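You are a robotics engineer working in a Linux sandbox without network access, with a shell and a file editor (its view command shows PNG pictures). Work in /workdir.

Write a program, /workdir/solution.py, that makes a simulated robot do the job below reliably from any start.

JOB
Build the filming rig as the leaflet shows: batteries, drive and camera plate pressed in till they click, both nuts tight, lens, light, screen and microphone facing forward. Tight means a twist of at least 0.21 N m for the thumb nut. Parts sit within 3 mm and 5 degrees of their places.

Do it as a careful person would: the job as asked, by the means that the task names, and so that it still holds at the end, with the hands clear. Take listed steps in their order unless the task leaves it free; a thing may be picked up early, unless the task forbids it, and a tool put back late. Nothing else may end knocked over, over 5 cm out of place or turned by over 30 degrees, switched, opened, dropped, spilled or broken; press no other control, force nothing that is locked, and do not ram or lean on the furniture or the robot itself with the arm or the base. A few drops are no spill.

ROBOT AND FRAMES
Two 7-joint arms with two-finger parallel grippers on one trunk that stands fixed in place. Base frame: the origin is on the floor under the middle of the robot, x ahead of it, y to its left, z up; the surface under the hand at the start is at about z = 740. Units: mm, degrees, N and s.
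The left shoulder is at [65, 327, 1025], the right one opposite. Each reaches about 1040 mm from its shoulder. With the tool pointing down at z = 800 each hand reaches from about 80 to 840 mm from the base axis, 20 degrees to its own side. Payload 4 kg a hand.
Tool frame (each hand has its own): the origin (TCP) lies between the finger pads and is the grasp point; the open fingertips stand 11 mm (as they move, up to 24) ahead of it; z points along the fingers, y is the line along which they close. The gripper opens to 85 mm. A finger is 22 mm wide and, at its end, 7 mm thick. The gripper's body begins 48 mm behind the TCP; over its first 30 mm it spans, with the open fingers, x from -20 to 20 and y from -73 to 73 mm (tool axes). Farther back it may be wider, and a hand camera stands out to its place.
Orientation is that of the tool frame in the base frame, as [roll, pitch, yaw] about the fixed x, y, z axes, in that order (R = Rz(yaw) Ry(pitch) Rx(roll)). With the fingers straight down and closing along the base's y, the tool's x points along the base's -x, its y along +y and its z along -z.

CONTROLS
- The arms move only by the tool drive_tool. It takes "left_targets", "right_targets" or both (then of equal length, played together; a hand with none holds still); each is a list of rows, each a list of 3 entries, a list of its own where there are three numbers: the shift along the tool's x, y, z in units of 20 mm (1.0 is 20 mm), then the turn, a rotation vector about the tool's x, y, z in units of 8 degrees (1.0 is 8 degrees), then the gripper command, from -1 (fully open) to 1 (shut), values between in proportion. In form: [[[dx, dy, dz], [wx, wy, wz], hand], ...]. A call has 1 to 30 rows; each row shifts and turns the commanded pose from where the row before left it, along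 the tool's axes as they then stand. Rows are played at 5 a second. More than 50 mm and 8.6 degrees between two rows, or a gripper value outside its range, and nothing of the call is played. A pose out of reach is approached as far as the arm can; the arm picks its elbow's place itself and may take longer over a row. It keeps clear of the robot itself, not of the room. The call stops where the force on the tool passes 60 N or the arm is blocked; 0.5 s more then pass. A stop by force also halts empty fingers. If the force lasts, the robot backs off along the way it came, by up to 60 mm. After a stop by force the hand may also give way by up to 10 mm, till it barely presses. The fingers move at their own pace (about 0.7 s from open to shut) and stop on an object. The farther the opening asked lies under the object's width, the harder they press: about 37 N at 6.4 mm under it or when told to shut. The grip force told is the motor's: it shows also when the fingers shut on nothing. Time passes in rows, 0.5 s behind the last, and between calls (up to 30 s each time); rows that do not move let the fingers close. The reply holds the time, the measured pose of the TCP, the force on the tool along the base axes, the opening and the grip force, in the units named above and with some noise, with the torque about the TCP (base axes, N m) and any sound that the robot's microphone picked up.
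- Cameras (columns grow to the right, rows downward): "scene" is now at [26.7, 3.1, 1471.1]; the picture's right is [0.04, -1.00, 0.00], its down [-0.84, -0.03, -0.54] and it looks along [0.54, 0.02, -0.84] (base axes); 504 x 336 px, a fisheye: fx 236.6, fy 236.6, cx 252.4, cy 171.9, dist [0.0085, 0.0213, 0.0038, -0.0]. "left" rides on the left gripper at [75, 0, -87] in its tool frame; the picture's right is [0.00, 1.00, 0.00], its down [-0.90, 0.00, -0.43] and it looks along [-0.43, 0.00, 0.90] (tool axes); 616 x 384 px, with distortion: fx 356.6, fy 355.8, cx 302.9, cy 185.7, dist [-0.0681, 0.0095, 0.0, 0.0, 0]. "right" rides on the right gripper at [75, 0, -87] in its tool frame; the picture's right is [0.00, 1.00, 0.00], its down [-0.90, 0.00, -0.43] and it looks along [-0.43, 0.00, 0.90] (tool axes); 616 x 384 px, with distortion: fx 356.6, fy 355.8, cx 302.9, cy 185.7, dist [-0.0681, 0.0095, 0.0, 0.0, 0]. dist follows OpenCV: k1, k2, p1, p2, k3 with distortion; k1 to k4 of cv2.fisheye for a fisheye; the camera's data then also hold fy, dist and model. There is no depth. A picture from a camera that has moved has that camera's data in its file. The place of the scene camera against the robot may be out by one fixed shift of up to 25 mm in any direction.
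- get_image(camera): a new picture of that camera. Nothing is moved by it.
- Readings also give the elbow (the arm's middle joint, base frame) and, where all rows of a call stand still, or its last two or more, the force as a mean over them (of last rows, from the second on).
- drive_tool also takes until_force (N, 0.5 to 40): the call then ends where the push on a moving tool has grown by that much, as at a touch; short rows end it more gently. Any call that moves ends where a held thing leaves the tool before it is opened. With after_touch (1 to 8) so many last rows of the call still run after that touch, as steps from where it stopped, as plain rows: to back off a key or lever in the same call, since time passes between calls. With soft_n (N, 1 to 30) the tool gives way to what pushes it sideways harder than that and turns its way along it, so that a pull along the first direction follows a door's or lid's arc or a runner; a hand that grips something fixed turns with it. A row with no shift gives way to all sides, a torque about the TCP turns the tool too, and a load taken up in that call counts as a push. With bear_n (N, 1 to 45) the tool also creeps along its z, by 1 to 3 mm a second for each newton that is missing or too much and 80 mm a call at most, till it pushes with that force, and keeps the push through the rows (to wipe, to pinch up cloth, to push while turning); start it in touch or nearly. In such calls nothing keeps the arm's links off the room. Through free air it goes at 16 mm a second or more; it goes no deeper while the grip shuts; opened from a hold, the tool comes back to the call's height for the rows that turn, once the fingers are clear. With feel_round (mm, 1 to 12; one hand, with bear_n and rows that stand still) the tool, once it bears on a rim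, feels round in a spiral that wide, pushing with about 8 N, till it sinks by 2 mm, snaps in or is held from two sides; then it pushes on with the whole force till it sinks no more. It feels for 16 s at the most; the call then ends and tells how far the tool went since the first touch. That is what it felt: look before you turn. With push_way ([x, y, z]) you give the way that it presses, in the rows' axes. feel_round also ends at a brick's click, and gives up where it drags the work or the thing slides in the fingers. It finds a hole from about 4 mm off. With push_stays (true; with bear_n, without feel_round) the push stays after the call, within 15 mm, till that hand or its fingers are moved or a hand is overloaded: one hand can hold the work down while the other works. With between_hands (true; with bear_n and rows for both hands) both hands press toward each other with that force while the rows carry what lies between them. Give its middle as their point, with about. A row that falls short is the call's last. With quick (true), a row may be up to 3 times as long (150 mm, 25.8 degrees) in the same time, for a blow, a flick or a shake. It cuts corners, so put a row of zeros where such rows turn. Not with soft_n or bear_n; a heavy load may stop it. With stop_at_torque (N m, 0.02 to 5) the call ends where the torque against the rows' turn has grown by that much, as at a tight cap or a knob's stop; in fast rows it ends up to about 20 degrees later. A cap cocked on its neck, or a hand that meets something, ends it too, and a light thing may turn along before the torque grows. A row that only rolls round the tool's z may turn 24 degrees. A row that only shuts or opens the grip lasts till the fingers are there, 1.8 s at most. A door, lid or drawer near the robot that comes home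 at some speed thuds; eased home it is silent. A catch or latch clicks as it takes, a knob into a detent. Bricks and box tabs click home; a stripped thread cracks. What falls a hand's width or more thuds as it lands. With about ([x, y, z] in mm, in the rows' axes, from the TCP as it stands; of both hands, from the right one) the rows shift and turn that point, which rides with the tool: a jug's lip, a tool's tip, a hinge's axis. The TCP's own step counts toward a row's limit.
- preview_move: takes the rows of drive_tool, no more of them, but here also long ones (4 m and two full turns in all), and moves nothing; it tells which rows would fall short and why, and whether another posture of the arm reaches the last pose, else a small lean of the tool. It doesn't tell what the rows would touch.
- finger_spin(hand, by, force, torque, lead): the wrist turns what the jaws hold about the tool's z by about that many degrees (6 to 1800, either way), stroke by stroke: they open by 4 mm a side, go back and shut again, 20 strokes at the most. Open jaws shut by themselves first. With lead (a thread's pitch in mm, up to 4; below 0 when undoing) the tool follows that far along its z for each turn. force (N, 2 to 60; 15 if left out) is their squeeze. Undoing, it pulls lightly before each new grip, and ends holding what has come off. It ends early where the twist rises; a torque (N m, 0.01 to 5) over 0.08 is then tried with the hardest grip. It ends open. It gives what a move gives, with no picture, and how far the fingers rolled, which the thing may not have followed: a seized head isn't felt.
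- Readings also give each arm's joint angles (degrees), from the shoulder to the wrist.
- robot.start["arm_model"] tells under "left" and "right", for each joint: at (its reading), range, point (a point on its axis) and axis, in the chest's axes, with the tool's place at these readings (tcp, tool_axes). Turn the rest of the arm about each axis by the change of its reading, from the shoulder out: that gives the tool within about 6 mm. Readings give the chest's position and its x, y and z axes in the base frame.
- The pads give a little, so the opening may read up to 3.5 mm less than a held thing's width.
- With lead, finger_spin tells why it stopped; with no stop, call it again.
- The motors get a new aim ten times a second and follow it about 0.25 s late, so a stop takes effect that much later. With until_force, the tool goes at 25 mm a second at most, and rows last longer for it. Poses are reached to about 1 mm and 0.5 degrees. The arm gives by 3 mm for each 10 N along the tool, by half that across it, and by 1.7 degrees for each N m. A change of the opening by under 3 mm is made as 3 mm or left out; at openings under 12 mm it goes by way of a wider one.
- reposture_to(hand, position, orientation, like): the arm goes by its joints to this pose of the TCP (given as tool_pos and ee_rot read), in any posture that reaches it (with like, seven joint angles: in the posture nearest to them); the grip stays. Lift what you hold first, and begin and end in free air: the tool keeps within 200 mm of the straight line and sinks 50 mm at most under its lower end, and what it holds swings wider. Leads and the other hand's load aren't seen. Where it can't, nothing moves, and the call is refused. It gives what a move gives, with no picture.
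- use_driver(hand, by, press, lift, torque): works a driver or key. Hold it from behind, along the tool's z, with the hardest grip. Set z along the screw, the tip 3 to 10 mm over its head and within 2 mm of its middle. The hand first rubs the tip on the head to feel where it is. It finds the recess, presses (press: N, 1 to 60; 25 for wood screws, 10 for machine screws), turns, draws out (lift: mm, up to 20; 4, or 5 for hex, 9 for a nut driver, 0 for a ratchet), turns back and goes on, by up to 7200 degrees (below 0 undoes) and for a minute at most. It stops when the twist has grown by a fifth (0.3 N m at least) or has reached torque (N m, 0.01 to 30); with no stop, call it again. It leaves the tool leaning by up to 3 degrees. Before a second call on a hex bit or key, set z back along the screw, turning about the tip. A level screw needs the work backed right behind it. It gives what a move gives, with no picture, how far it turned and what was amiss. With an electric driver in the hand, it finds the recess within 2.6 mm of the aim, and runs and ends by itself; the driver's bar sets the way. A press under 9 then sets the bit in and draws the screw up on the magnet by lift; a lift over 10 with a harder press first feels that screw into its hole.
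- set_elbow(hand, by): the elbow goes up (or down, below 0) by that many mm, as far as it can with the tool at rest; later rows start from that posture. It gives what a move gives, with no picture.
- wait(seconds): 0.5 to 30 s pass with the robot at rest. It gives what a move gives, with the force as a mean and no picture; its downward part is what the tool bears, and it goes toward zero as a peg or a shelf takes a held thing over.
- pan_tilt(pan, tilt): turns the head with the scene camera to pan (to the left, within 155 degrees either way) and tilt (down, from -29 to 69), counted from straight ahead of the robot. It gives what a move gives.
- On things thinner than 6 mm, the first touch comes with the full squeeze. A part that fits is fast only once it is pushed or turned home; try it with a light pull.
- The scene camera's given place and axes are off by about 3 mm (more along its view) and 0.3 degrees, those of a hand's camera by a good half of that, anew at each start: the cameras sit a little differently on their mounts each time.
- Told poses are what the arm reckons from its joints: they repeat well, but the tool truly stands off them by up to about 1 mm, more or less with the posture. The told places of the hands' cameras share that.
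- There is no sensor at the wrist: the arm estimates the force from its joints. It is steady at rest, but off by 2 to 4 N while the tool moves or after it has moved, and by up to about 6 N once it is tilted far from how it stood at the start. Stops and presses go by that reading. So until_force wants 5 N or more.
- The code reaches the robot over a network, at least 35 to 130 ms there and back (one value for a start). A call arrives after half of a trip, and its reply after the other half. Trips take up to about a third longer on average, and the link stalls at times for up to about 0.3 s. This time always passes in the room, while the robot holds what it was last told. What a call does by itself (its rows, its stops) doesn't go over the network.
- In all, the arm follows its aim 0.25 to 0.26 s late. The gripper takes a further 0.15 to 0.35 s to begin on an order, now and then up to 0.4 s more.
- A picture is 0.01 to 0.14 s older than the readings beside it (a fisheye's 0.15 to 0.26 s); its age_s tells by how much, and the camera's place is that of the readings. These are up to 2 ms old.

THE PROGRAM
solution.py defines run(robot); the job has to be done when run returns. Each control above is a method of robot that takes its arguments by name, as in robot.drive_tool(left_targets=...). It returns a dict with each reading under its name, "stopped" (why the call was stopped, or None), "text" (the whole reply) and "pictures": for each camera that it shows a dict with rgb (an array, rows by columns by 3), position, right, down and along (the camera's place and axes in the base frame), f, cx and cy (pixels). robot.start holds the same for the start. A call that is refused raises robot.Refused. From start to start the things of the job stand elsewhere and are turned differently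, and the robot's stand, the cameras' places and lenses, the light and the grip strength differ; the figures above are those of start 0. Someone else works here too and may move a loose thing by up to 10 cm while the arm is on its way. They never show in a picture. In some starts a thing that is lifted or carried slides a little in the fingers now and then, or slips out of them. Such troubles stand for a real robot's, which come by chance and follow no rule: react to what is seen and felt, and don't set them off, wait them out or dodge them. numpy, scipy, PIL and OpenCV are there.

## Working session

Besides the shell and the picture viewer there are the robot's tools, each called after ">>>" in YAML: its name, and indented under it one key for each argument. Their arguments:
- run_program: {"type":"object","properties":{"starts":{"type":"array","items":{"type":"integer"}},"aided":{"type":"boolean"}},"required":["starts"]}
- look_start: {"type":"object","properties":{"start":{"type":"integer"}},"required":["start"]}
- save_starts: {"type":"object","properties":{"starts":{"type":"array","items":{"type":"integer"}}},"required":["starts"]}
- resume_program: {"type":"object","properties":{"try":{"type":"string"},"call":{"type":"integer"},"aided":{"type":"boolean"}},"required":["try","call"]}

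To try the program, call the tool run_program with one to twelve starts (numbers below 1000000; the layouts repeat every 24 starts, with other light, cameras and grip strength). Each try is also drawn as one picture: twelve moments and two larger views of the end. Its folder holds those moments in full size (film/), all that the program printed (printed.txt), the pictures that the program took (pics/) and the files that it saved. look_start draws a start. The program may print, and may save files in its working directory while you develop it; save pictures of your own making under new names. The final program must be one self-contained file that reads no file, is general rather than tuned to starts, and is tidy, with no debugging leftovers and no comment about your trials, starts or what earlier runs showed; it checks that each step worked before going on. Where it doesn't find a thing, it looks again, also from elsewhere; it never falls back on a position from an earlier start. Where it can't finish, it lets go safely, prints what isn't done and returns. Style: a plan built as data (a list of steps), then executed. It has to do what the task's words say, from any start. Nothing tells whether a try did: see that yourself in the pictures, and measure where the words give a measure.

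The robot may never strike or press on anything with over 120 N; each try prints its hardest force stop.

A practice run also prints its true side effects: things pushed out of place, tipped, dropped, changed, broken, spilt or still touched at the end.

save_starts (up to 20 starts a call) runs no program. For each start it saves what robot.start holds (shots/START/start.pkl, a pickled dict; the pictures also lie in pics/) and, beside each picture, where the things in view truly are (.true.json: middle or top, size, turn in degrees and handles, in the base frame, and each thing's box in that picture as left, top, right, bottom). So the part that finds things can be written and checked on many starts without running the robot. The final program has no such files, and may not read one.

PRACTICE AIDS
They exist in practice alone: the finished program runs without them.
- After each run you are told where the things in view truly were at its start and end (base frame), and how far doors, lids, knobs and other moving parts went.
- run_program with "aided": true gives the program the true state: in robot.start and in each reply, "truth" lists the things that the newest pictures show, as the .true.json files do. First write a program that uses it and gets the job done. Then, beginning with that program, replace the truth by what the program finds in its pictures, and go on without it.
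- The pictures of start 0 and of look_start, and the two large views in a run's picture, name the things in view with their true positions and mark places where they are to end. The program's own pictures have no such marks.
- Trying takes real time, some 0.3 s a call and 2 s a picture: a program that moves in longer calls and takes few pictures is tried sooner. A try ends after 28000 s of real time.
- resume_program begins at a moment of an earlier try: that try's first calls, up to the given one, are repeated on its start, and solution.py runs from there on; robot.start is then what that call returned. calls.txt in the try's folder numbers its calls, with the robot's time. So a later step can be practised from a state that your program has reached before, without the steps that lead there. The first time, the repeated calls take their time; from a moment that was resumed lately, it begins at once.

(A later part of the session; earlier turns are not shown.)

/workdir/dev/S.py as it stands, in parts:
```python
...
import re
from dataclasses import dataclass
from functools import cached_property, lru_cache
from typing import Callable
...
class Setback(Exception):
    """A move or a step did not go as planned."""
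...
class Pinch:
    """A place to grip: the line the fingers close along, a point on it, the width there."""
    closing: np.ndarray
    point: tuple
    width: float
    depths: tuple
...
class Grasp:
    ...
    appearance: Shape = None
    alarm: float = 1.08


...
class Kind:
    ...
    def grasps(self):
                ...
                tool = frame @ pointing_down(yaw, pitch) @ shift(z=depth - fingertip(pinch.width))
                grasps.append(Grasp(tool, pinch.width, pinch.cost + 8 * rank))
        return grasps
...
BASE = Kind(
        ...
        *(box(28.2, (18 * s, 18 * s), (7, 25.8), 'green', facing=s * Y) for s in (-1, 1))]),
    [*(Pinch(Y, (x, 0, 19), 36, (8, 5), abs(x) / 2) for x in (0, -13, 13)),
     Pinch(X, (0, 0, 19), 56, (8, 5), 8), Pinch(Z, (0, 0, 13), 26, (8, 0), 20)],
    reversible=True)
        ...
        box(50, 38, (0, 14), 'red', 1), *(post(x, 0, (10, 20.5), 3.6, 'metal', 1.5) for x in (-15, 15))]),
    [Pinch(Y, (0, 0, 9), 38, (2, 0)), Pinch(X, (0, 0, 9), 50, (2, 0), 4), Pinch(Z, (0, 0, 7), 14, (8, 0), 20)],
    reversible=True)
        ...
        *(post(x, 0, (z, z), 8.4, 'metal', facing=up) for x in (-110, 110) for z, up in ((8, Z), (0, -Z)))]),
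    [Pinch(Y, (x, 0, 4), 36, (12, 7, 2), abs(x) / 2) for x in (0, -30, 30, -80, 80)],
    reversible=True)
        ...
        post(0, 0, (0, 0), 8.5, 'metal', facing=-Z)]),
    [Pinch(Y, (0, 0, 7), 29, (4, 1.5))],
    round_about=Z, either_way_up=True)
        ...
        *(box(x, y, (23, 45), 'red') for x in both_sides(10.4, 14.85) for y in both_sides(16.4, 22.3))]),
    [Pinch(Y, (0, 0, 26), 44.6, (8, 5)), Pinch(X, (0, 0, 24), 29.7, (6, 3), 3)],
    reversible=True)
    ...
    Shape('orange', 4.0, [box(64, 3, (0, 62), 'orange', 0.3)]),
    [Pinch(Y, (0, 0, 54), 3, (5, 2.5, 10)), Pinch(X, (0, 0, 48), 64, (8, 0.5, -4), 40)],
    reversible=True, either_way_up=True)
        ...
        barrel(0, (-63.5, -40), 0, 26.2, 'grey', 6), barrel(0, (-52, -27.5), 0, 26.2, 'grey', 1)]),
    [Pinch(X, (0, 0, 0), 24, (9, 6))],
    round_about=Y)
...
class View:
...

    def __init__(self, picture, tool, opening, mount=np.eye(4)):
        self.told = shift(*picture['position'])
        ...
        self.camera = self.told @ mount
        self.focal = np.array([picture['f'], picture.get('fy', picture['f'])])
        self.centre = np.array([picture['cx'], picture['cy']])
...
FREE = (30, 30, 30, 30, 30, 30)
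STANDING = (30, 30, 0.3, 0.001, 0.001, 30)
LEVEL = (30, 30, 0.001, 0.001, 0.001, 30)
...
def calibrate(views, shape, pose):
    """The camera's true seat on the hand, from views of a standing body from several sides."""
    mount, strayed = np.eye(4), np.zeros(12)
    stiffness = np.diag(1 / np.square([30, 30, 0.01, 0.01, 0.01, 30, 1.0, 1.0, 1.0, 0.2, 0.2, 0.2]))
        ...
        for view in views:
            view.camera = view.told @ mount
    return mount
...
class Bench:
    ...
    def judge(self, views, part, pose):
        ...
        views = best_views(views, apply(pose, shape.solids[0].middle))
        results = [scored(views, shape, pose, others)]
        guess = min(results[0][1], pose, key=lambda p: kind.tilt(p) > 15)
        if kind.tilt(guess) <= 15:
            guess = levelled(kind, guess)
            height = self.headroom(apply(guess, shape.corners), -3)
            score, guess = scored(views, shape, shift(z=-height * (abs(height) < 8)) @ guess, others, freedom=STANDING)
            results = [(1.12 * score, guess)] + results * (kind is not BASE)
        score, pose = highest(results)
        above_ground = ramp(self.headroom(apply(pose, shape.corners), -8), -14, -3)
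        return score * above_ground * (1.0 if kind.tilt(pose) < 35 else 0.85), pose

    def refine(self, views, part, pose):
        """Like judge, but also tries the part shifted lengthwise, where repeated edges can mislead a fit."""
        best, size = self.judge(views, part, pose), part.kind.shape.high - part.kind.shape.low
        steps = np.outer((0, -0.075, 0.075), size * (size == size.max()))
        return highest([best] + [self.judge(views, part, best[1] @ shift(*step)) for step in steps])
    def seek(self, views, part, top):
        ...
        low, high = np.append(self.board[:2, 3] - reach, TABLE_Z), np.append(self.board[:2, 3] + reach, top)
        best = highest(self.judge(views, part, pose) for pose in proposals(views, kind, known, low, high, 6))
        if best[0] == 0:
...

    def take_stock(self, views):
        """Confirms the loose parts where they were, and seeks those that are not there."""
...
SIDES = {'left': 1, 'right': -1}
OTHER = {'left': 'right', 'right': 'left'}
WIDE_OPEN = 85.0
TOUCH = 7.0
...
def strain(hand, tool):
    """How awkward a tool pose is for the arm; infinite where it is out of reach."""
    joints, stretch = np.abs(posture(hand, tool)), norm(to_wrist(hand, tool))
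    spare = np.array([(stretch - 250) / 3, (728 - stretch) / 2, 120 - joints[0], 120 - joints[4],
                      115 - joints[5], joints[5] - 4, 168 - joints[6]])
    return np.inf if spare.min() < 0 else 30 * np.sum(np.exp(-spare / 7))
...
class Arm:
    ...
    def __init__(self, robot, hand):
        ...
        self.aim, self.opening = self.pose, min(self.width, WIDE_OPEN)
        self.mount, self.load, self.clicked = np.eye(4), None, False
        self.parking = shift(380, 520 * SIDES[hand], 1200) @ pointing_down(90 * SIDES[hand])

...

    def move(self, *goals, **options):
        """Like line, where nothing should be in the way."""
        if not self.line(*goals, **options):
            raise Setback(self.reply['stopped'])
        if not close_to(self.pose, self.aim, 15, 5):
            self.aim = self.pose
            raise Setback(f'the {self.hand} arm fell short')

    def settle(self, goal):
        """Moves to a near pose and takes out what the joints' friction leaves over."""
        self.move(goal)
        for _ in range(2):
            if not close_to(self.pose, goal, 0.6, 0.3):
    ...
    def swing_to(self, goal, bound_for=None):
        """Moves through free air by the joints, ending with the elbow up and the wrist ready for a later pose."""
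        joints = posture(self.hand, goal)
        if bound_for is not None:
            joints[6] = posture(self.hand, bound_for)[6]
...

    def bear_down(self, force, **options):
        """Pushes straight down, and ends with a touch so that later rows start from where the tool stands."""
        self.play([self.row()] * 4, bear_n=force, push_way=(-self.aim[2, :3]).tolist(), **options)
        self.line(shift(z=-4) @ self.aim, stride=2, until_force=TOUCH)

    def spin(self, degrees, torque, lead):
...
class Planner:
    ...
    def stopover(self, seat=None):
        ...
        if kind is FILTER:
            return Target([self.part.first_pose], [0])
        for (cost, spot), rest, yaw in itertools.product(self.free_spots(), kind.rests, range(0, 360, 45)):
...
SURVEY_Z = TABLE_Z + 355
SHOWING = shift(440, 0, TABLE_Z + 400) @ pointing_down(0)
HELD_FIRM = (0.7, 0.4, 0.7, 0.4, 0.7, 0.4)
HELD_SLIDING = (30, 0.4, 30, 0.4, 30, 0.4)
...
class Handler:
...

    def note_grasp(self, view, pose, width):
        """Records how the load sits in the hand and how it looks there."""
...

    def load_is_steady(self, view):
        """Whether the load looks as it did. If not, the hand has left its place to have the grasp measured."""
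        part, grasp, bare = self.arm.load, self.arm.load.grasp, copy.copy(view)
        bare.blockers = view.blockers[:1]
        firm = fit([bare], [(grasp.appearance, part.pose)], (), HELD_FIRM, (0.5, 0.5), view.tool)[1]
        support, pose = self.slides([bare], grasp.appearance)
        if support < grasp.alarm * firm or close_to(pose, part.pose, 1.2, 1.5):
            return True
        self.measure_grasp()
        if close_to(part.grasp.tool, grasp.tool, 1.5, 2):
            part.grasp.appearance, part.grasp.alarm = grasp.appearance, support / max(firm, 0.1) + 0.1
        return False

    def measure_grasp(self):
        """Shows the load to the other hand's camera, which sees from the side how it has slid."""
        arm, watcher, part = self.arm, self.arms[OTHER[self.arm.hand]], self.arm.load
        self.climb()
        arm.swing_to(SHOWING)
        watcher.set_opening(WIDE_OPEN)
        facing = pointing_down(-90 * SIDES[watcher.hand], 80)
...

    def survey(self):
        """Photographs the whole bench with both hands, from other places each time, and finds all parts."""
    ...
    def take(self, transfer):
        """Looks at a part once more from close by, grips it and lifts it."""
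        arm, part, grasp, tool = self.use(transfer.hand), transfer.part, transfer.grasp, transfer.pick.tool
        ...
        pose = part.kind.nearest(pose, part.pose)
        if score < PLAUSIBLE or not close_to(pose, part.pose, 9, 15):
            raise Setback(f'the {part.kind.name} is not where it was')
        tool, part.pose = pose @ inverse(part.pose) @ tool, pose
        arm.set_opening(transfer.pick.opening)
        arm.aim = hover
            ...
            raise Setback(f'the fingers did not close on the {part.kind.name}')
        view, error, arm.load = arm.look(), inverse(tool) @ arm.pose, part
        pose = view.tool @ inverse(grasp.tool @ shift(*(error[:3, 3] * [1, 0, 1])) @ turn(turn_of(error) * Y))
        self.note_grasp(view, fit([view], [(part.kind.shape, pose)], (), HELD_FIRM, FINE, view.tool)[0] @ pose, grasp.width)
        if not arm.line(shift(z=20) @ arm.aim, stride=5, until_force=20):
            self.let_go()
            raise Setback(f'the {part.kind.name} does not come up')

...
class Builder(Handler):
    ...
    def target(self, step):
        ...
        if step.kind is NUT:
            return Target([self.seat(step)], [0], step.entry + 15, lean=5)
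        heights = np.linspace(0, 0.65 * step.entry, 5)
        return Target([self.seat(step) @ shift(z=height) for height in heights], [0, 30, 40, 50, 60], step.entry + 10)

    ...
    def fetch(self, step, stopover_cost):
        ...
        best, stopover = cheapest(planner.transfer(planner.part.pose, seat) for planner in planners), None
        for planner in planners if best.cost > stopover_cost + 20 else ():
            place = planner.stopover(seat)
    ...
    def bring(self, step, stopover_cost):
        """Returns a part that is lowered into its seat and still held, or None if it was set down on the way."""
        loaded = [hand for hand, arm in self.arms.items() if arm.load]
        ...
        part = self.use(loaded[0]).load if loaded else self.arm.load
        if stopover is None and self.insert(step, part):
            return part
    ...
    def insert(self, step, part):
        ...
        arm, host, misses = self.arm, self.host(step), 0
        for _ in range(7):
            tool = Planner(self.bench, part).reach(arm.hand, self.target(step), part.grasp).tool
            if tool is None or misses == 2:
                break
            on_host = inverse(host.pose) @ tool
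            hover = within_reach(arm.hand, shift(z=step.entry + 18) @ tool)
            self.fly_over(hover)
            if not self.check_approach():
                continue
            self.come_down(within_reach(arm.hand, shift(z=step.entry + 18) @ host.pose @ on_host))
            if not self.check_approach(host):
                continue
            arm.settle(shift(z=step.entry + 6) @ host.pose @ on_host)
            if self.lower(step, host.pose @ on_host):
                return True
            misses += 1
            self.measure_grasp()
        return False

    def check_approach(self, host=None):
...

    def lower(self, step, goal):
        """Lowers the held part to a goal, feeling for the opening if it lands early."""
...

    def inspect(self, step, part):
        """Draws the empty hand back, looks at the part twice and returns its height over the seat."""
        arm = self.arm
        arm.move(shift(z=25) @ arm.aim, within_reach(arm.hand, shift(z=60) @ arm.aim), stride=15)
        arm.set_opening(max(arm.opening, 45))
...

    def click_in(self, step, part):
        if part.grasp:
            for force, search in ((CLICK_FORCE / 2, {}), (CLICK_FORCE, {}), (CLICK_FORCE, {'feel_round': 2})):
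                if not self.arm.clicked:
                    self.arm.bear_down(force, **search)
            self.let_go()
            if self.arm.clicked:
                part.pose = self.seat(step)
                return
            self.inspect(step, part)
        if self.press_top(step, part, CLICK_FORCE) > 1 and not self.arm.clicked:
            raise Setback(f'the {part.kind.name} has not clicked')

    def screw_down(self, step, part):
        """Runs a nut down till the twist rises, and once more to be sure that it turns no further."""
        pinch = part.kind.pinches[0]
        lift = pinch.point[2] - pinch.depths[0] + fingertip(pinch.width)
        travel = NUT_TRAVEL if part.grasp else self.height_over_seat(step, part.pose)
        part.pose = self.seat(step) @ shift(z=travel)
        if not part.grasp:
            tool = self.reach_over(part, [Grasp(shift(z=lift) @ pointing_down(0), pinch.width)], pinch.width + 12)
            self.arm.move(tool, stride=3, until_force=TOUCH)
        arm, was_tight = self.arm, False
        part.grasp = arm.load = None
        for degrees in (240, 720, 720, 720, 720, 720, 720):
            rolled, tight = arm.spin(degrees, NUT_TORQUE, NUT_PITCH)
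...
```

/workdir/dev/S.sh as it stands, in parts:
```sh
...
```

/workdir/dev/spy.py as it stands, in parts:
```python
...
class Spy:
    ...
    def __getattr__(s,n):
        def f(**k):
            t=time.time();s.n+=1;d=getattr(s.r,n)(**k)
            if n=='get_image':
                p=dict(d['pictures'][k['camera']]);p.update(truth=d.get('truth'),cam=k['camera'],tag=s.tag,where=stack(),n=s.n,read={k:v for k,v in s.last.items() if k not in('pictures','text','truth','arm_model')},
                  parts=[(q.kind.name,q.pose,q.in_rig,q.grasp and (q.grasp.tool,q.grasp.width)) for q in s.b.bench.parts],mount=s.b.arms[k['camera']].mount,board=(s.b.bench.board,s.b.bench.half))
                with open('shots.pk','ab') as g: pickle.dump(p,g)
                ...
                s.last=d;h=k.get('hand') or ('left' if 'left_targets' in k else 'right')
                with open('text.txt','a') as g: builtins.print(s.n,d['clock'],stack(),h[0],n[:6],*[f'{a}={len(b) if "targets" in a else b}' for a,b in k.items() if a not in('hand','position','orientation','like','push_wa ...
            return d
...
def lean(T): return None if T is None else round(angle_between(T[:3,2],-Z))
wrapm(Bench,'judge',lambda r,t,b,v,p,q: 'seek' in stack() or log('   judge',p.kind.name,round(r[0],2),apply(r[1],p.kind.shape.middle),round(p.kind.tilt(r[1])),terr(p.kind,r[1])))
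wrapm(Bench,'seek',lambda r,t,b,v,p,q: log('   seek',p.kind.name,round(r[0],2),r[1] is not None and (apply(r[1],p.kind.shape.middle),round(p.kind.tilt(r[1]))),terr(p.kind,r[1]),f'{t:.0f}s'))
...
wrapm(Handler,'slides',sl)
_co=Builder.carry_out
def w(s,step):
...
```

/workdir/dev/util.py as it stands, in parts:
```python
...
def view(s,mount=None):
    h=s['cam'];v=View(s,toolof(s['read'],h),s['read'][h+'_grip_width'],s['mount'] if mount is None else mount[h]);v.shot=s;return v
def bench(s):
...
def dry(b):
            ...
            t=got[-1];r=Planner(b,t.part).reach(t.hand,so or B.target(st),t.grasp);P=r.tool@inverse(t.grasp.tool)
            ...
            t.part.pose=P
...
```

```bash
cd /workdir/dev && . ./S.sh; python3 - <<'E'
from ed import *
# camera pose from the tool pose
between('d',"    def __init__(self, picture, tool, opening","        self.focal =","""    def __init__(self, picture, tool, opening, mount):
        self.camera = tool @ mount
""")
rep('d','''    """The camera's true seat on the hand, from views of a standing body from several sides."""
    mount, strayed = np.eye(4), np.zeros(12)''','''    """The camera's true pose on the hand, from views of a standing body from several sides."""
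    mount, strayed = inverse(views[0].tool) @ views[0].camera, np.zeros(12)''')
rep('d','view.camera = view.told @ mount','view.camera = view.tool @ mount')
rep('f','''        self.mount, self.load, self.clicked = np.eye(4), None, False
''','''        self.load, self.clicked = None, False
        picture, camera = robot.start['pictures'][hand], np.eye(4)
        camera[:3] = np.column_stack([picture[key] for key in ('right', 'down', 'along', 'position')])
        self.mount = inverse(self.pose) @ placed(camera[:3, 3], turn(turn_of(camera)))
''')
# moves
between('f','    def move(self','    def settle','''    def move(self, *goals, **options):
        """Like line, where nothing should be in the way. It makes up for what an earlier push left over."""
        for _ in range(2):
            if not self.line(*goals, **options):
                raise Setback(self.reply['stopped'])
            if close_to(self.pose, self.aim, 4, 3):
                return
            self.aim, goals = self.pose, goals[-1:]
        if not close_to(self.pose, goals[-1], 15, 5):
            raise Setback(f'the {self.hand} arm fell short')

''')
rep('f','''        """Pushes straight down, and ends with a touch so that later rows start from where the tool stands."""
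''','')
rep('f','''        self.line(shift(z=-4) @ self.aim, stride=2, until_force=TOUCH)
''','')
rep('f',"OTHER = {'left': 'right', 'right': 'left'}\n","")
# judge
between('e','''        results = [scored(views, shape, pose, others)]''','''        above_ground =''','''        results = [scored(views, shape, pose, others)]
        free = results[0][1]
        guess = min(free, pose, key=lambda p: kind.tilt(p) > 15)
        if kind.tilt(guess) <= 15:
            guess = levelled(kind, guess)
            if kind is BASE or np.ptp(shape.corners @ (kind.nearest(free, guess) - guess)[2, :3]) < 5.5:
                results = [] if kind is BASE else [scored(views, shape, guess, others, freedom=UPRIGHT)]
            height = self.headroom(apply(guess, shape.corners), -3)
            score, guess = scored(views, shape, shift(z=-height * (abs(height) < 8)) @ guess, others, freedom=STANDING)
            results.append((1.15 * score, guess))
        score, pose = highest(results)
''')
rep('d','STANDING = (30, 30, 0.3,','UPRIGHT = (30, 30, 30, 0.001, 0.001, 30)\nSTANDING = (30, 30, 0.3,')
# slides from the hand's own view
rep('c','    alarm: float = 1.08\n','')
rep('h','SHOWING = shift(440, 0, TABLE_Z + 400) @ pointing_down(0)\n','')
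between('h','    def note_grasp','    def survey','''    def load_is_steady(self, view):
        """Renews the grasp from how the load now looks in the fingers; tells whether it has hardly slid."""
        part, grasp, bare = self.arm.load, self.arm.load.grasp, copy.copy(view)
        bare.blockers, pads = view.blockers[:1], view.tool @ shift(z=10)
        move, support = fit([bare], [(grasp.appearance, part.pose)], (), HELD_FIRM, (1, 0.5), pads)
        results = [(1.05 * support, move)]
        for x, z, pitch in itertools.product((0, -6, 6), (0, -6, 6, 14), (0, -12, 12, -35, 35)):
            guess = pads @ shift(x, 0, z) @ turn(pitch * Y) @ inverse(pads)
            move, support = fit([bare], [(grasp.appearance, guess @ part.pose)], (), HELD_SLIDING, axes=pads)
            move = move @ guess
            way, angle = apply(move, pads[:3, 3]) - pads[:3, 3], norm(turn_of(move))
            oddness = (angle / 30) ** 2 + (norm(way[:2]) / 20) ** 2 + (way[2] / (25 if way[2] > 0 else 50)) ** 2
            results.append((support * (1 - min(oddness, 0.3)), move))
        _, move = highest(results)
        steady, part.pose = close_to(move @ part.pose, part.pose, 3, 2), move @ part.pose
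        part.grasp = replace(grasp, tool=inverse(part.pose) @ view.tool)
        return steady

''')
rep('a','from dataclasses import dataclass\n','from dataclasses import dataclass, replace\n')
between('h','        view, error, arm.load = arm.look()','        if not arm.line(shift(z=20)','''        view, error, shape = arm.look(), inverse(tool) @ arm.pose, part.kind.shape
        pose = view.tool @ inverse(grasp.tool @ shift(*(error[:3, 3] * [1, 0, 1])) @ turn(turn_of(error) * Y))
        pose = fit([view], [(shape, pose)], (), HELD_FIRM, FINE, view.tool)[0] @ pose
        arm.load, part.grasp = part, replace(grasp, tool=inverse(pose) @ view.tool, appearance=as_seen(view, shape, pose))
''')
rep('i','''            on_host = inverse(host.pose) @ tool
            hover = within_reach(arm.hand, shift(z=step.entry + 18) @ tool)
            self.fly_over(hover)
            if not self.check_approach():
                continue
            self.come_down(within_reach(arm.hand, shift(z=step.entry + 18) @ host.pose @ on_host))
            if not self.check_approach(host):
                continue
            arm.settle(shift(z=step.entry + 6) @ host.pose @ on_host)
            if self.lower(step, host.pose @ on_host):
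                return True
            misses += 1
            self.measure_grasp()
        return False
''','''            on_host = inverse(host.pose) @ tool @ inverse(part.grasp.tool)
            over = step.entry - self.height_over_seat(step, host.pose @ on_host)
            self.fly_over(within_reach(arm.hand, goal(over + 20)))
            if not self.check_approach():
                continue
            self.come_down(within_reach(arm.hand, goal(over + 20)))
            if not self.check_approach(host):
                continue
            arm.settle(goal(over + 8))
            if self.lower(step, goal(0)):
                return True
            misses += 1
        return False
''')
rep('i','''        for _ in range(7):
''','''
        def goal(height):
            return shift(z=height) @ host.pose @ on_host @ inverse(part.grasp.tool)

        for _ in range(7):
''')
sp='/workdir/dev/spy.py'
between(sp,'def sl(','_co=Builder','''_ls=Handler.load_is_steady
def w(s,v):
    p=s.arm.load;g=p.grasp;b=copy.copy(v);b.blockers=v.blockers[:1];F=lambda: round(fit([b],[(g.appearance,p.pose)],(),(.01,)*6,(0.5,),v.tool)[1],2)
    f=F();r=_ls(s,v);d=inverse(v.tool)@p.pose@g.tool
    log('   held' if r else '   SLID',p.kind.name,f,F(),apply(d,Z*10)-Z*10,turn_of(d),terr(p.kind,p.pose));return r
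Handler.load_is_steady=w
''')
rep(sp,"t=time.time();s.n+=1;d=getattr(s.r,n)(**k)\n","""t=time.time();s.n+=1
            try: d=getattr(s.r,n)(**k)
            except s.Refused: log('   REFUSED',stack(),{a:np.round(b).tolist() if isinstance(b,list) and len(b)<8 and 'targets' not in a else str(b)[:20] for a,b in k.items()});raise
""")
rep(sp,"wrapm(Bench,'judge',lambda r,t,b,v,p,q: 'seek' in stack() or","wrapm(Bench,'refine',lambda r,t,b,v,p,q: 'seek' in stack() or")
u='/workdir/dev/util.py'
rep(u,"""    h=s['cam'];v=View(s,toolof(s['read'],h),s['read'][h+'_grip_width'],s['mount'] if mount is None else mount[h]);v.shot=s;return v""",
"""    h=s['cam'];m=s['mount'] if mount is None else mount[h]
    if norm(m[:3,3])<20: m=shift(75.07,0,-87.3)@turn([-20,-19.95,88.33])@m
    v=View(s,toolof(s['read'],h),s['read'][h+'_grip_width'],m);v.shot=s;return v""")
E
python3 build.py; (python3 tf.py '011*[49]?' '011*5[02]' '010*2?' & python3 tf.py '011*57' '011*[67]?' '010*3?'; wait) | S 400
```

```text
010_start31 64s 
010_start24 68s top bar 0.40 [270. -36. -1.] y-80 t85/3
010_start26 61s 
010_start34 67s wooden grip 0.23 [-0. -1. -0.] y0 t90/90
011_start57 52s 
011_start49 56s 
011_start62 47s 
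011_start50 47s 
011_start70 41s 
011_start52 42s top bar 0.40 [326. -64. -1.] y81 t168/15
```

```bash
cd /workdir/dev && . ./S.sh; python3 - <<'E'
from ed import *
between('e','        best = highest(self.judge(views, part, pose) for pose in proposals','    def take_stock','''
        def credit(result):
            return result[0] * (1 - 0.25 * ramp(self.off_board(apply(result[1], kind.shape.middle)), 10, 80))

        results = sorted((self.judge(views, part, pose) for pose in proposals(views, kind, known, low, high, 6)), key=credit)
        results = [self.refine(views, part, pose) for score, pose in results[-4:] if score > 0.5 * results[-1][0]]
        if not results:
            return 0.0, None
        best = max(results, key=credit)
        return max([best] + [self.refine(views, part, best[1] @ flip) for flip in kind.flips], key=credit)

''')
# deeper grips
rep('c','pinch.cost + 8 * rank','pinch.cost + 22 * rank')
rep('c','''"""A place to grip: the line the fingers close along, a point on it, the width there."""''','''"""A place to grip: the line the fingers close along, a point on it, the width there.

    depths tells how far the fingertips may reach past the point, the safest hold first.
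    """''')
rep('c','''    [*(Pinch(Y, (x, 0, 19), 36, (8, 5), abs(x) / 2) for x in (0, -13, 13)),
     Pinch(X, (0, 0, 19), 56, (8, 5), 8), Pinch(Z, (0, 0, 13), 26, (8, 0), 20)],''','''    [*(Pinch(Y, (x, 0, 19), 36, (9, 5), 2 * abs(x)) for x in (0, -13, 13)),
     Pinch(X, (0, 0, 19), 56, (9, 5), 4), Pinch(Z, (0, 0, 13), 26, (8, 0), 20)],''')
rep('c','[Pinch(Y, (0, 0, 9), 38, (2, 0)), Pinch(X, (0, 0, 9), 50, (2, 0), 4),','[Pinch(Y, (0, 0, 9), 38, (8, 6, 4, 2)), Pinch(X, (0, 0, 9), 50, (8, 6, 4, 2), 4),\n    ')
rep('c','''    [Pinch(Y, (x, 0, 4), 36, (12, 7, 2), abs(x) / 2) for x in (0, -30, 30, -80, 80)],''','''    [*(Pinch(Y, (x, 0, 4), 36, (13, 10, 7, 5, 3), abs(x)) for x in (0, -30, 30, -80, 80)),
     *(Pinch(closing, (0, 0, 15), 22, (6, 3), 40) for closing in (X, Y))],''')
rep('c','[Pinch(Y, (0, 0, 7), 29, (4, 1.5))]','[Pinch(Y, (0, 0, 7), 29, (6, 4.5, 3, 1.5))]')
rep('c','[Pinch(Y, (0, 0, 26), 44.6, (8, 5)), Pinch(X, (0, 0, 24), 29.7, (6, 3), 3)]','[Pinch(Y, (0, 0, 26), 44.6, (11, 8, 5)), Pinch(X, (0, 0, 24), 29.7, (14, 9, 6, 3), 8)]')
rep('c','[Pinch(Y, (0, 0, 54), 3, (5, 2.5, 10)),','[Pinch(Y, (0, 0, 50), 3, (12, 3)),')
rep('c','[Pinch(X, (0, 0, 0), 24, (9, 6))]','[Pinch(X, (0, 0, 0), 24, (12, 9, 6)), Pinch(X, (0, 30, 0), 19.5, (11, 8, 5), 60),\n     Pinch(X, (0, -38, 0), 26, (12, 8), 80)]')
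rep('i','''            return Target([self.seat(step)], [0], step.entry + 15, lean=5)
        heights = np.linspace(0, 0.65 * step.entry, 5)
        return Target([self.seat(step) @ shift(z=height) for height in heights], [0, 30, 40, 50, 60], step.entry + 10)''',
'''            return Target([self.seat(step) @ shift(z=NUT_TRAVEL)], [0], 20, lean=5)
        heights = np.linspace(0, max(0.65 * step.entry, step.proud + 3), 6)
        return Target([self.seat(step) @ shift(z=height) for height in heights], 8 * np.sqrt(heights), step.entry + 10)''')
rep('i','''            on_host = inverse(host.pose) @ tool @ inverse(part.grasp.tool)
            over = step.entry - self.height_over_seat(step, host.pose @ on_host)
            self.fly_over(within_reach(arm.hand, goal(over + 20)))''','''            early = self.height_over_seat(step, tool @ inverse(part.grasp.tool))
            on_host = inverse(host.pose) @ shift(z=-early) @ tool @ inverse(part.grasp.tool)
            self.fly_over(within_reach(arm.hand, goal(step.entry + 20)))''')
rep('i','goal(over + 20)','goal(step.entry + 20)');rep('i','goal(over + 8)','goal(step.entry + 8)')
rep('i','if self.lower(step, goal(0)):','if self.lower(step, goal(0), early):')
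between('i','    def lower(self','    def inspect','''    def lower(self, step, seated, early):
        """Lowers the load to early mm over its seat, feeling for the opening if it lands before that."""
        arm, enough = self.arm, max(step.proud, early) + 2.5
        arm.clicked = False

        def height():
            return arm.pose[2, 3] - seated[2, 3]

        for search in ({}, {'feel_round': 2}, {'feel_round': 4}, None):
            drop = height() - early + 5
            arm.line(shift(z=-drop) @ arm.aim, stride=3 if drop < 40 else 5, until_force=TOUCH)
            if not arm.holds(arm.load.grasp.width):
                raise Setback(f'the {step.kind.name} slipped out of the fingers')
            if search is None or height() < enough:
                break
            arm.bear_down(18, **search)
            if height() < enough:
                break
        return height() < enough

''')
between('i','    def click_in(self','    def screw_down','''    def click_in(self, step, part):
        """Pushes the part home as it is held if the fingers are over its middle, else by pressing on its top."""
        arm, grasp = self.arm, part.grasp
        if grasp:
            tip = apply(part.kind.nearest(part.pose, self.seat(step)) @ inverse(part.pose), 0 * Z)
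            tip = apply(inverse(part.kind.nearest(part.pose, self.seat(step))) @ part.pose @ grasp.tool, fingertip(grasp.width) * Z)
            if norm(tip[:2]) < 8 and arm.aim[2, 2] < -0.9:
                if tip[2] < step.entry + 1 and not arm.clicked:
                    arm.set_opening(grasp.width + 6)
                    arm.move(shift(z=self.seat(step)[2, 3] + step.entry + 5 - apply(arm.pose, fingertip(grasp.width) * Z)[2]) @ arm.aim)
                    arm.set_opening(0)
                for force, search in ((CLICK_FORCE / 2, {}), (CLICK_FORCE, {}), (CLICK_FORCE, {}), (CLICK_FORCE, {'feel_round': 2})):
                    if arm.holds(grasp.width) and not arm.clicked:
                        arm.bear_down(force, **search)
            self.let_go()
            if self.inspect(step, part) < 2.5 and arm.clicked:
                return
        height = self.press_top(step, part, CLICK_FORCE)
        if height > (3 if self.arm.clicked else 1):
            raise Setback(f'the {part.kind.name} has not clicked')

'''.replace("            tip = apply(part.kind.nearest(part.pose, self.seat(step)) @ inverse(part.pose), 0 * Z)\n",""))
rep('i','arm.move(shift(z=25) @ arm.aim, within_reach(arm.hand, shift(z=60) @ arm.aim), stride=15)','arm.move(shift(z=25) @ arm.aim, within_reach(arm.hand, shift(z=60) @ arm.aim), stride=26)')
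# re-plan when the close look finds the part a little elsewhere
rep('h','''        """Looks at a part once more from close by, grips it and lifts it."""''','''        """Looks at a part once more from close by; if it lies as planned, grips it and lifts it."""''')
rep('h','''        if score < PLAUSIBLE or not close_to(pose, part.pose, 9, 15):
            raise Setback(f'the {part.kind.name} is not where it was')
        tool, part.pose = pose @ inverse(part.pose) @ tool, pose
''','''        as_planned = close_to(pose, part.pose, 5, 6)
        if score < (PLAUSIBLE if close_to(pose, part.pose, 9, 15) else CONVINCING):
            raise Setback(f'the {part.kind.name} is not where it was')
        tool, part.pose = pose @ inverse(part.pose) @ tool, pose
        if not as_planned:
            return
''')
rep('h','''            self.let_go()
            raise Setback(f'the {part.kind.name} does not come up')''','''            self.let_go()
            raise Setback(f'the {part.kind.name} did not come up in the fingers')''')
rep('i','''        if stopover is None and self.insert(step, part):''','''        if not part or stopover is None and self.insert(step, part):''')
rep('i','''or None if it was set down on the way."""''','''or None if it lies on the board yet."""''')
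u='/workdir/dev/util.py'
rep(u,"if so or t.cost>45:","if so or t.cost>75 or t.grasp.cost>20:")
E
python3 build.py; cat > dry.py <<'E'
from util import *
for k in sys.argv[1:]:
    print(k,flush=True);dry(loadb(k))
E
(python3 tf.py '011*52' & python3 tf.py '010*24'; wait) | S 400; (python3 dry.py 24 26 31 49 > /tmp/o1 2>&1 & python3 dry.py 52 57 62 70 >/tmp/o2 2>&1; wait); cat /tmp/o1 /tmp/o2 | S
```

```text
011_start52 55s top bar 0.37 [13. 3. 1.] y1 t14/15
010_start24 58s 
24
 top bar r cost 42 w 22 g 40 pick 3 2 place 0 0 0 0s
26
 battery r cost 79 w 36 g 0 pick 15 47 place 15 31 6 115s
 camera plate l cost 98 w 50 g 26 pick 15 29 place 15 43 7 33s
 top bar r cost 43 w 22 g 40 pick 7 3 place 0 0 0 0s
 cradle l cost 89 w 44.6 g 0.0 pick 30 36 place 30 54 8 9s
31
 top bar r cost 46 w 22 g 40 pick 11 5 place 0 0 0 0s
 light r cost 455 w 72 g 59 pick 18 138 place 15 208 ('STOP', ([574., 58., 757.]), 90) 8s
 light r cost 184 w 72 g 59 pick 45 80 place 45 45 0 0s
49
 top bar l cost 62 w 22 g 40 pick 20 22 place 0 0 0 0s
52
 top bar r cost 49 w 22 g 40 pick 14 9 place 0 0 0 0s
57
 top bar r cost 24 w 36 g 22 pick 0 2 place 0 0 0 0s
 filter l cost 51 w 3 g 0.0 pick 0 0 place 0 0 ('STOP', ([684., 301., 748.]), 0) 0s
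 filter l cost 80 w 3 g 0.0 pick 15 8 place 15 72 18 0s
62
 battery l cost 45 w 36 g 26 pick 0 0 place 0 19 0 1s
 top bar r cost 27 w 36 g 22 pick 0 5 place 0 0 0 0s
 thumb nut r cost 137 w 29 g 44.0 pick 8 10 place 15 33 ('STOP', ([531., 124., 747.]), 0) 36s
70
 top bar r cost 26 w 36 g 22 pick 0 3 place 0 0 0 0s
 microphone r cost 165 w 19.5 g 60 pick 0 17 place 0 39 ('STOP', ([432., 227., 761.]), 0) 23s
```

```bash
cd /workdir/dev && . ./S.sh; L 011_start62 697 760 | grep -E 'seek thumb' | head -2; T 011_start50 723 728 150; L 011_start50 720 727 | grep plan;  T 011_start49 299 303 150;  L 011_start49 298 302 | grep plan; grep 'seek top' ../runs/011_start49/log.txt | S; cat ../runs/01[01]*/text.txt | grep repost | python3 -c "
import sys,re,numpy as np
J=np.array([[int(x) for x in re.findall(r'\[([-\d ]+)\]',l)[-1].split()] for l in sys.stdin]);print(J.min(0),J.max(0))"; python3 -c "
import pickle;d=pickle.load(open('/workdir/shots/0/start.pkl','rb'))['arm_model']['left'];print(str(d)[:900])"
```

```text
741 1662s seek thumb nut 0.58 (([602.7, 173. , 754.5]), 0) err [-0.3 0. -0.5] yaw 0.0 tilt 0.0/0 1s
723 1644.3 take>look r n1 [530.6 -320.3 788.4] [-180. 14.9 -108.6] F [0.6 -1.1 2.2] w 30.0 [-10 40 -2 105 -24 34 -80] 2
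725 1645.9 take r n5 until_force=20 [530.8 -320.3 809.1] [-180. 14.9 -108.6] F [0.3 -2.1 1.3] w 30.0 [-9 37 -1 104 -23 37 -81] 2
726 1648.1 insert>fly_over>climb r n8 [530.2 -321.3 1042.3] [-180. 14.9 -108.6] F [0.3 -0.7 1.1] w 30.0 [-6 20 2 84 -16 73 -94] 2
728 1648.9 recover r n1 [530.2 -321.2 1041.7] [-180. 14.9 -108.6] F [0.2 -0.6 1.2] w 30.0 [-6 20 2 84 -16 73 -94] 1
299 552.3 let_rest>inspect>look>look r n1 [404.7 -222.1 971.7] [-179.9 17.3 104.8] F [-1.8 1.5 0.5] w 44.9 [27 15 -4 106 19 65 63] 1
301 559.5 take>use>park>swing_to r repost [379.6 -520.2 1200.1] [-179.8 0. -90. ] F [-2. 2. -1.7] w 44.9 [-29 8 1 68 0 102 -58] 5
303 560.3 recover l n1 [380.1 520.2 1200.1] [-179.9 0.1 90. ] F [0.2 0.3 -1.4] w 54.4 [-27 9 4 68 0 102 -58] 1
300 552s plan top bar 5 55.6 left (36, 31.0, 0, 20, 24, 52) 0.1s
64 140s seek top bar 0.66 (([353.6, -356.3, 757. ]), 20) err [0.6 -0.3 1. ] yaw -0.5 tilt 19.7/17 6s
[ -76  -33  -25   25  -74   39 -155] [ 81  59  30 123  61 108 164]
{'at': [122.26, -45.31, 69.71, 92.76, 43.06, 102.22, 131.16], 'range': [[-175.0, 175.0], [-126.0, 126.0], [-175.0, 175.0], [2.0, 145.0], [-175.0, 175.0], [-117.0, 117.0], [-175.0, 175.0]], 'point': [[60.0, 330.0, -128.4], [64.5, 327.1, 0.0], [149.8, 450.2, 147.9], [225.5, 574.3, 300.1], [355.6, 418.7, 348.7], [423.7, 340.8, 371.2], [423.7, 340.6, 203.7]], 'axis': [[0.0, 0.0, -1.0], [0.8456, -0.5338, 0.0], [0.3795, 0.6012, 0.7032], [0.6453, 0.3727, -0.6668], [0.644, -0.735, 0.2124], [0.7521, 0.6591, 0.0005], [0.0009, -0.0002, -1.0]], 'slides': [False, False, False, False, False, False, False], 'tcp': [423.8, 340.6, 61.7], 'tool_axes': [[-1.0, -0.0013, -0.0009], [-0.0013, 1.0, -0.0002], [0.0009, -0.0002, -1.0]]}
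```

```bash
cd /workdir/dev && . ./S.sh; cat ../runs/01[01]*/text.txt | grep -o 'heard.*' | sed 's/ [0-9]*$//' | sort | uniq -c; grep -h 'spin' ../runs/011_start70/text.txt | sed 's/.*by=/by=/; s/force.*\] / /' | S 130 | head -7; python3 - <<'E'
from ed import *
rep('e','np.outer((0, -0.075, 0.075),','np.outer((0, -0.045, 0.045, -0.08, 0.08),')
rep('g','return Target([self.part.first_pose], [0])','return Target([self.part.first_pose], [300])')
rep('i','best.cost > stopover_cost + 20','best.cost > stopover_cost + 70')
rep('f','''    joints, stretch = np.abs(posture(hand, tool)), norm(to_wrist(hand, tool))
    spare = np.array([(stretch - 250) / 3, (728 - stretch) / 2, 120 - joints[0], 120 - joints[4],
                      115 - joints[5], joints[5] - 4, 168 - joints[6]])''','''    joints, stretch = posture(hand, tool), norm(to_wrist(hand, tool))
    spare = np.array([(stretch - 250) / 3, (728 - stretch) / 2, 72 - joints[0], 120 + joints[0], 120 - abs(joints[4]),
                      113 - joints[5], joints[5] - 4, 165 - abs(joints[6])])''')
between('f','''        joints = posture(self.hand, goal)
''','    def bear_down','''        inward = -unit(to_wrist(self.hand, goal) * [1, 1, 0])
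        for short in (0, 50, 120):
            stage = eased(self.hand, shift(*(short * inward)) @ goal) if short else goal
            joints = posture(self.hand, stage)
            joints[6] = posture(self.hand, stage if bound_for is None else bound_for)[6]
            orientation = Rotation.from_matrix(stage[:3, :3]).as_euler('xyz', degrees=True)
            try:
                arrived = self.command('reposture_to', hand=self.hand, position=stage[:3, 3].tolist(),
                                       orientation=orientation.tolist(), like=joints.tolist())
            except Setback:
                continue
            if not arrived:
                raise Setback(self.reply['stopped'])
            self.aim = stage
            if short:
                self.move(goal)
            return
        raise Setback(f'the {self.hand} arm finds no way')

''')
rep('i','''    def screw_down(self''','''    def start_thread(self):
        """Turns the held nut most of a turn onto its rod, and tries with a light pull whether it has caught."""
        arm = self.arm
        touch, axis = arm.pose, (arm.pose @ inverse(arm.load.grasp.tool))[:3, 3]
        sense = np.sign(wrap(posture(arm.hand, touch @ turn(Z))[6] - posture(arm.hand, touch)[6]))
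        last = min(155 - sense * arm.reading('joint angles')[6], 300)

        def rolled(degrees, height):
            return nudge(np.array([0, 0, height, 0, 0, -degrees]), axis) @ touch

        arm.aim = touch
        arm.move(*(rolled(share * (last - 300), -1) for share in (0.5, 1)))
        arm.line(*(rolled(last - 300 * share, share - 3) for share in (1, 0.5, 0)), stop_at_torque=NUT_TORQUE)
        turned = placed([*arm.pose[:2, 3], touch[2, 3]], arm.pose)
        arm.line(shift(z=3) @ turned, stride=2)
        if arm.pose[2, 3] > touch[2, 3] + 1.2:
            self.set_down(Planner(self.bench, arm.load).stopover())
            raise Setback('the nut has not caught its thread')
        arm.move(shift(z=-1) @ turned)

    def screw_down(self''')
rep('i','''        travel = NUT_TRAVEL if part.grasp else self.height_over_seat(step, part.pose)
        part.pose = self.seat(step) @ shift(z=travel)
        if not part.grasp:
''','''        travel = NUT_TRAVEL if part.grasp else self.height_over_seat(step, part.pose)
        if part.grasp:
            self.start_thread()
        else:
            part.pose = self.seat(step) @ shift(z=travel)
''')
rep('i','lift = pinch.point[2] - pinch.depths[0] + fingertip(pinch.width)','lift = 3.5 + fingertip(pinch.width)')
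rep('i','for degrees in (240, 720, 720, 720, 720, 720, 720):','for degrees in (360, 900, 900, 720, 720, 720, 720):')
rep('/workdir/dev/spy.py',"'w',d[h+'_grip_width'],","'w',d[h+'_grip_width'],*(['Tz',d[h+'_torque'][2]] if 'screw' in stack() else []),")
E
cat > torque_test.py <<'E'
_spin=Arm.spin
def w(s,d,t,l):
    r=_spin(s,d,t,l);s.nt=getattr(s,'nt',0)+r[1] if r[1] else 0
    if s.nt==2 and not hasattr(SPY,'tt') and int(SPY.start['left_tool_pos'][0])%2==0:
        SPY.tt=1;s.set_opening(0);base=s.aim=s.pose
        for a in (1,2,3,4,6,8,0):
            s.line(base@turn(a*Z));s.play([s.row()]*3);log('TWIST',a,turn_of(inverse(base)@s.pose)[2].round(1),s.reading('torque')[2])
        for q in (0.45,0.6,0.8,1.1,1.6):
            log('TORQUE',q,_spin(s,180,q,l),s.reply['stopped'],re.findall('heard.*',s.reply['text']))
    return r
Arm.spin=w
E
python3 build.py spy.py torque_test.py
```

```text
      1 heard: pop
     39 heard: snap
      3 heard: thud
      1 heard: thud, thud fingers rolled: 230.0
by=240 fingers rolled: 240.0 48
by=720 fingers rolled: 720.0 117
by=720 fingers rolled: 720.0 121
by=720 the twist at the wrist rose to the torque asked for fingers rolled: 472.0 102
by=720 the twist at the wrist rose to the torque asked for fingers rolled: 2.0 25
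by=240 fingers rolled: 240.0 34
by=720 fingers rolled: 720.0 99
```

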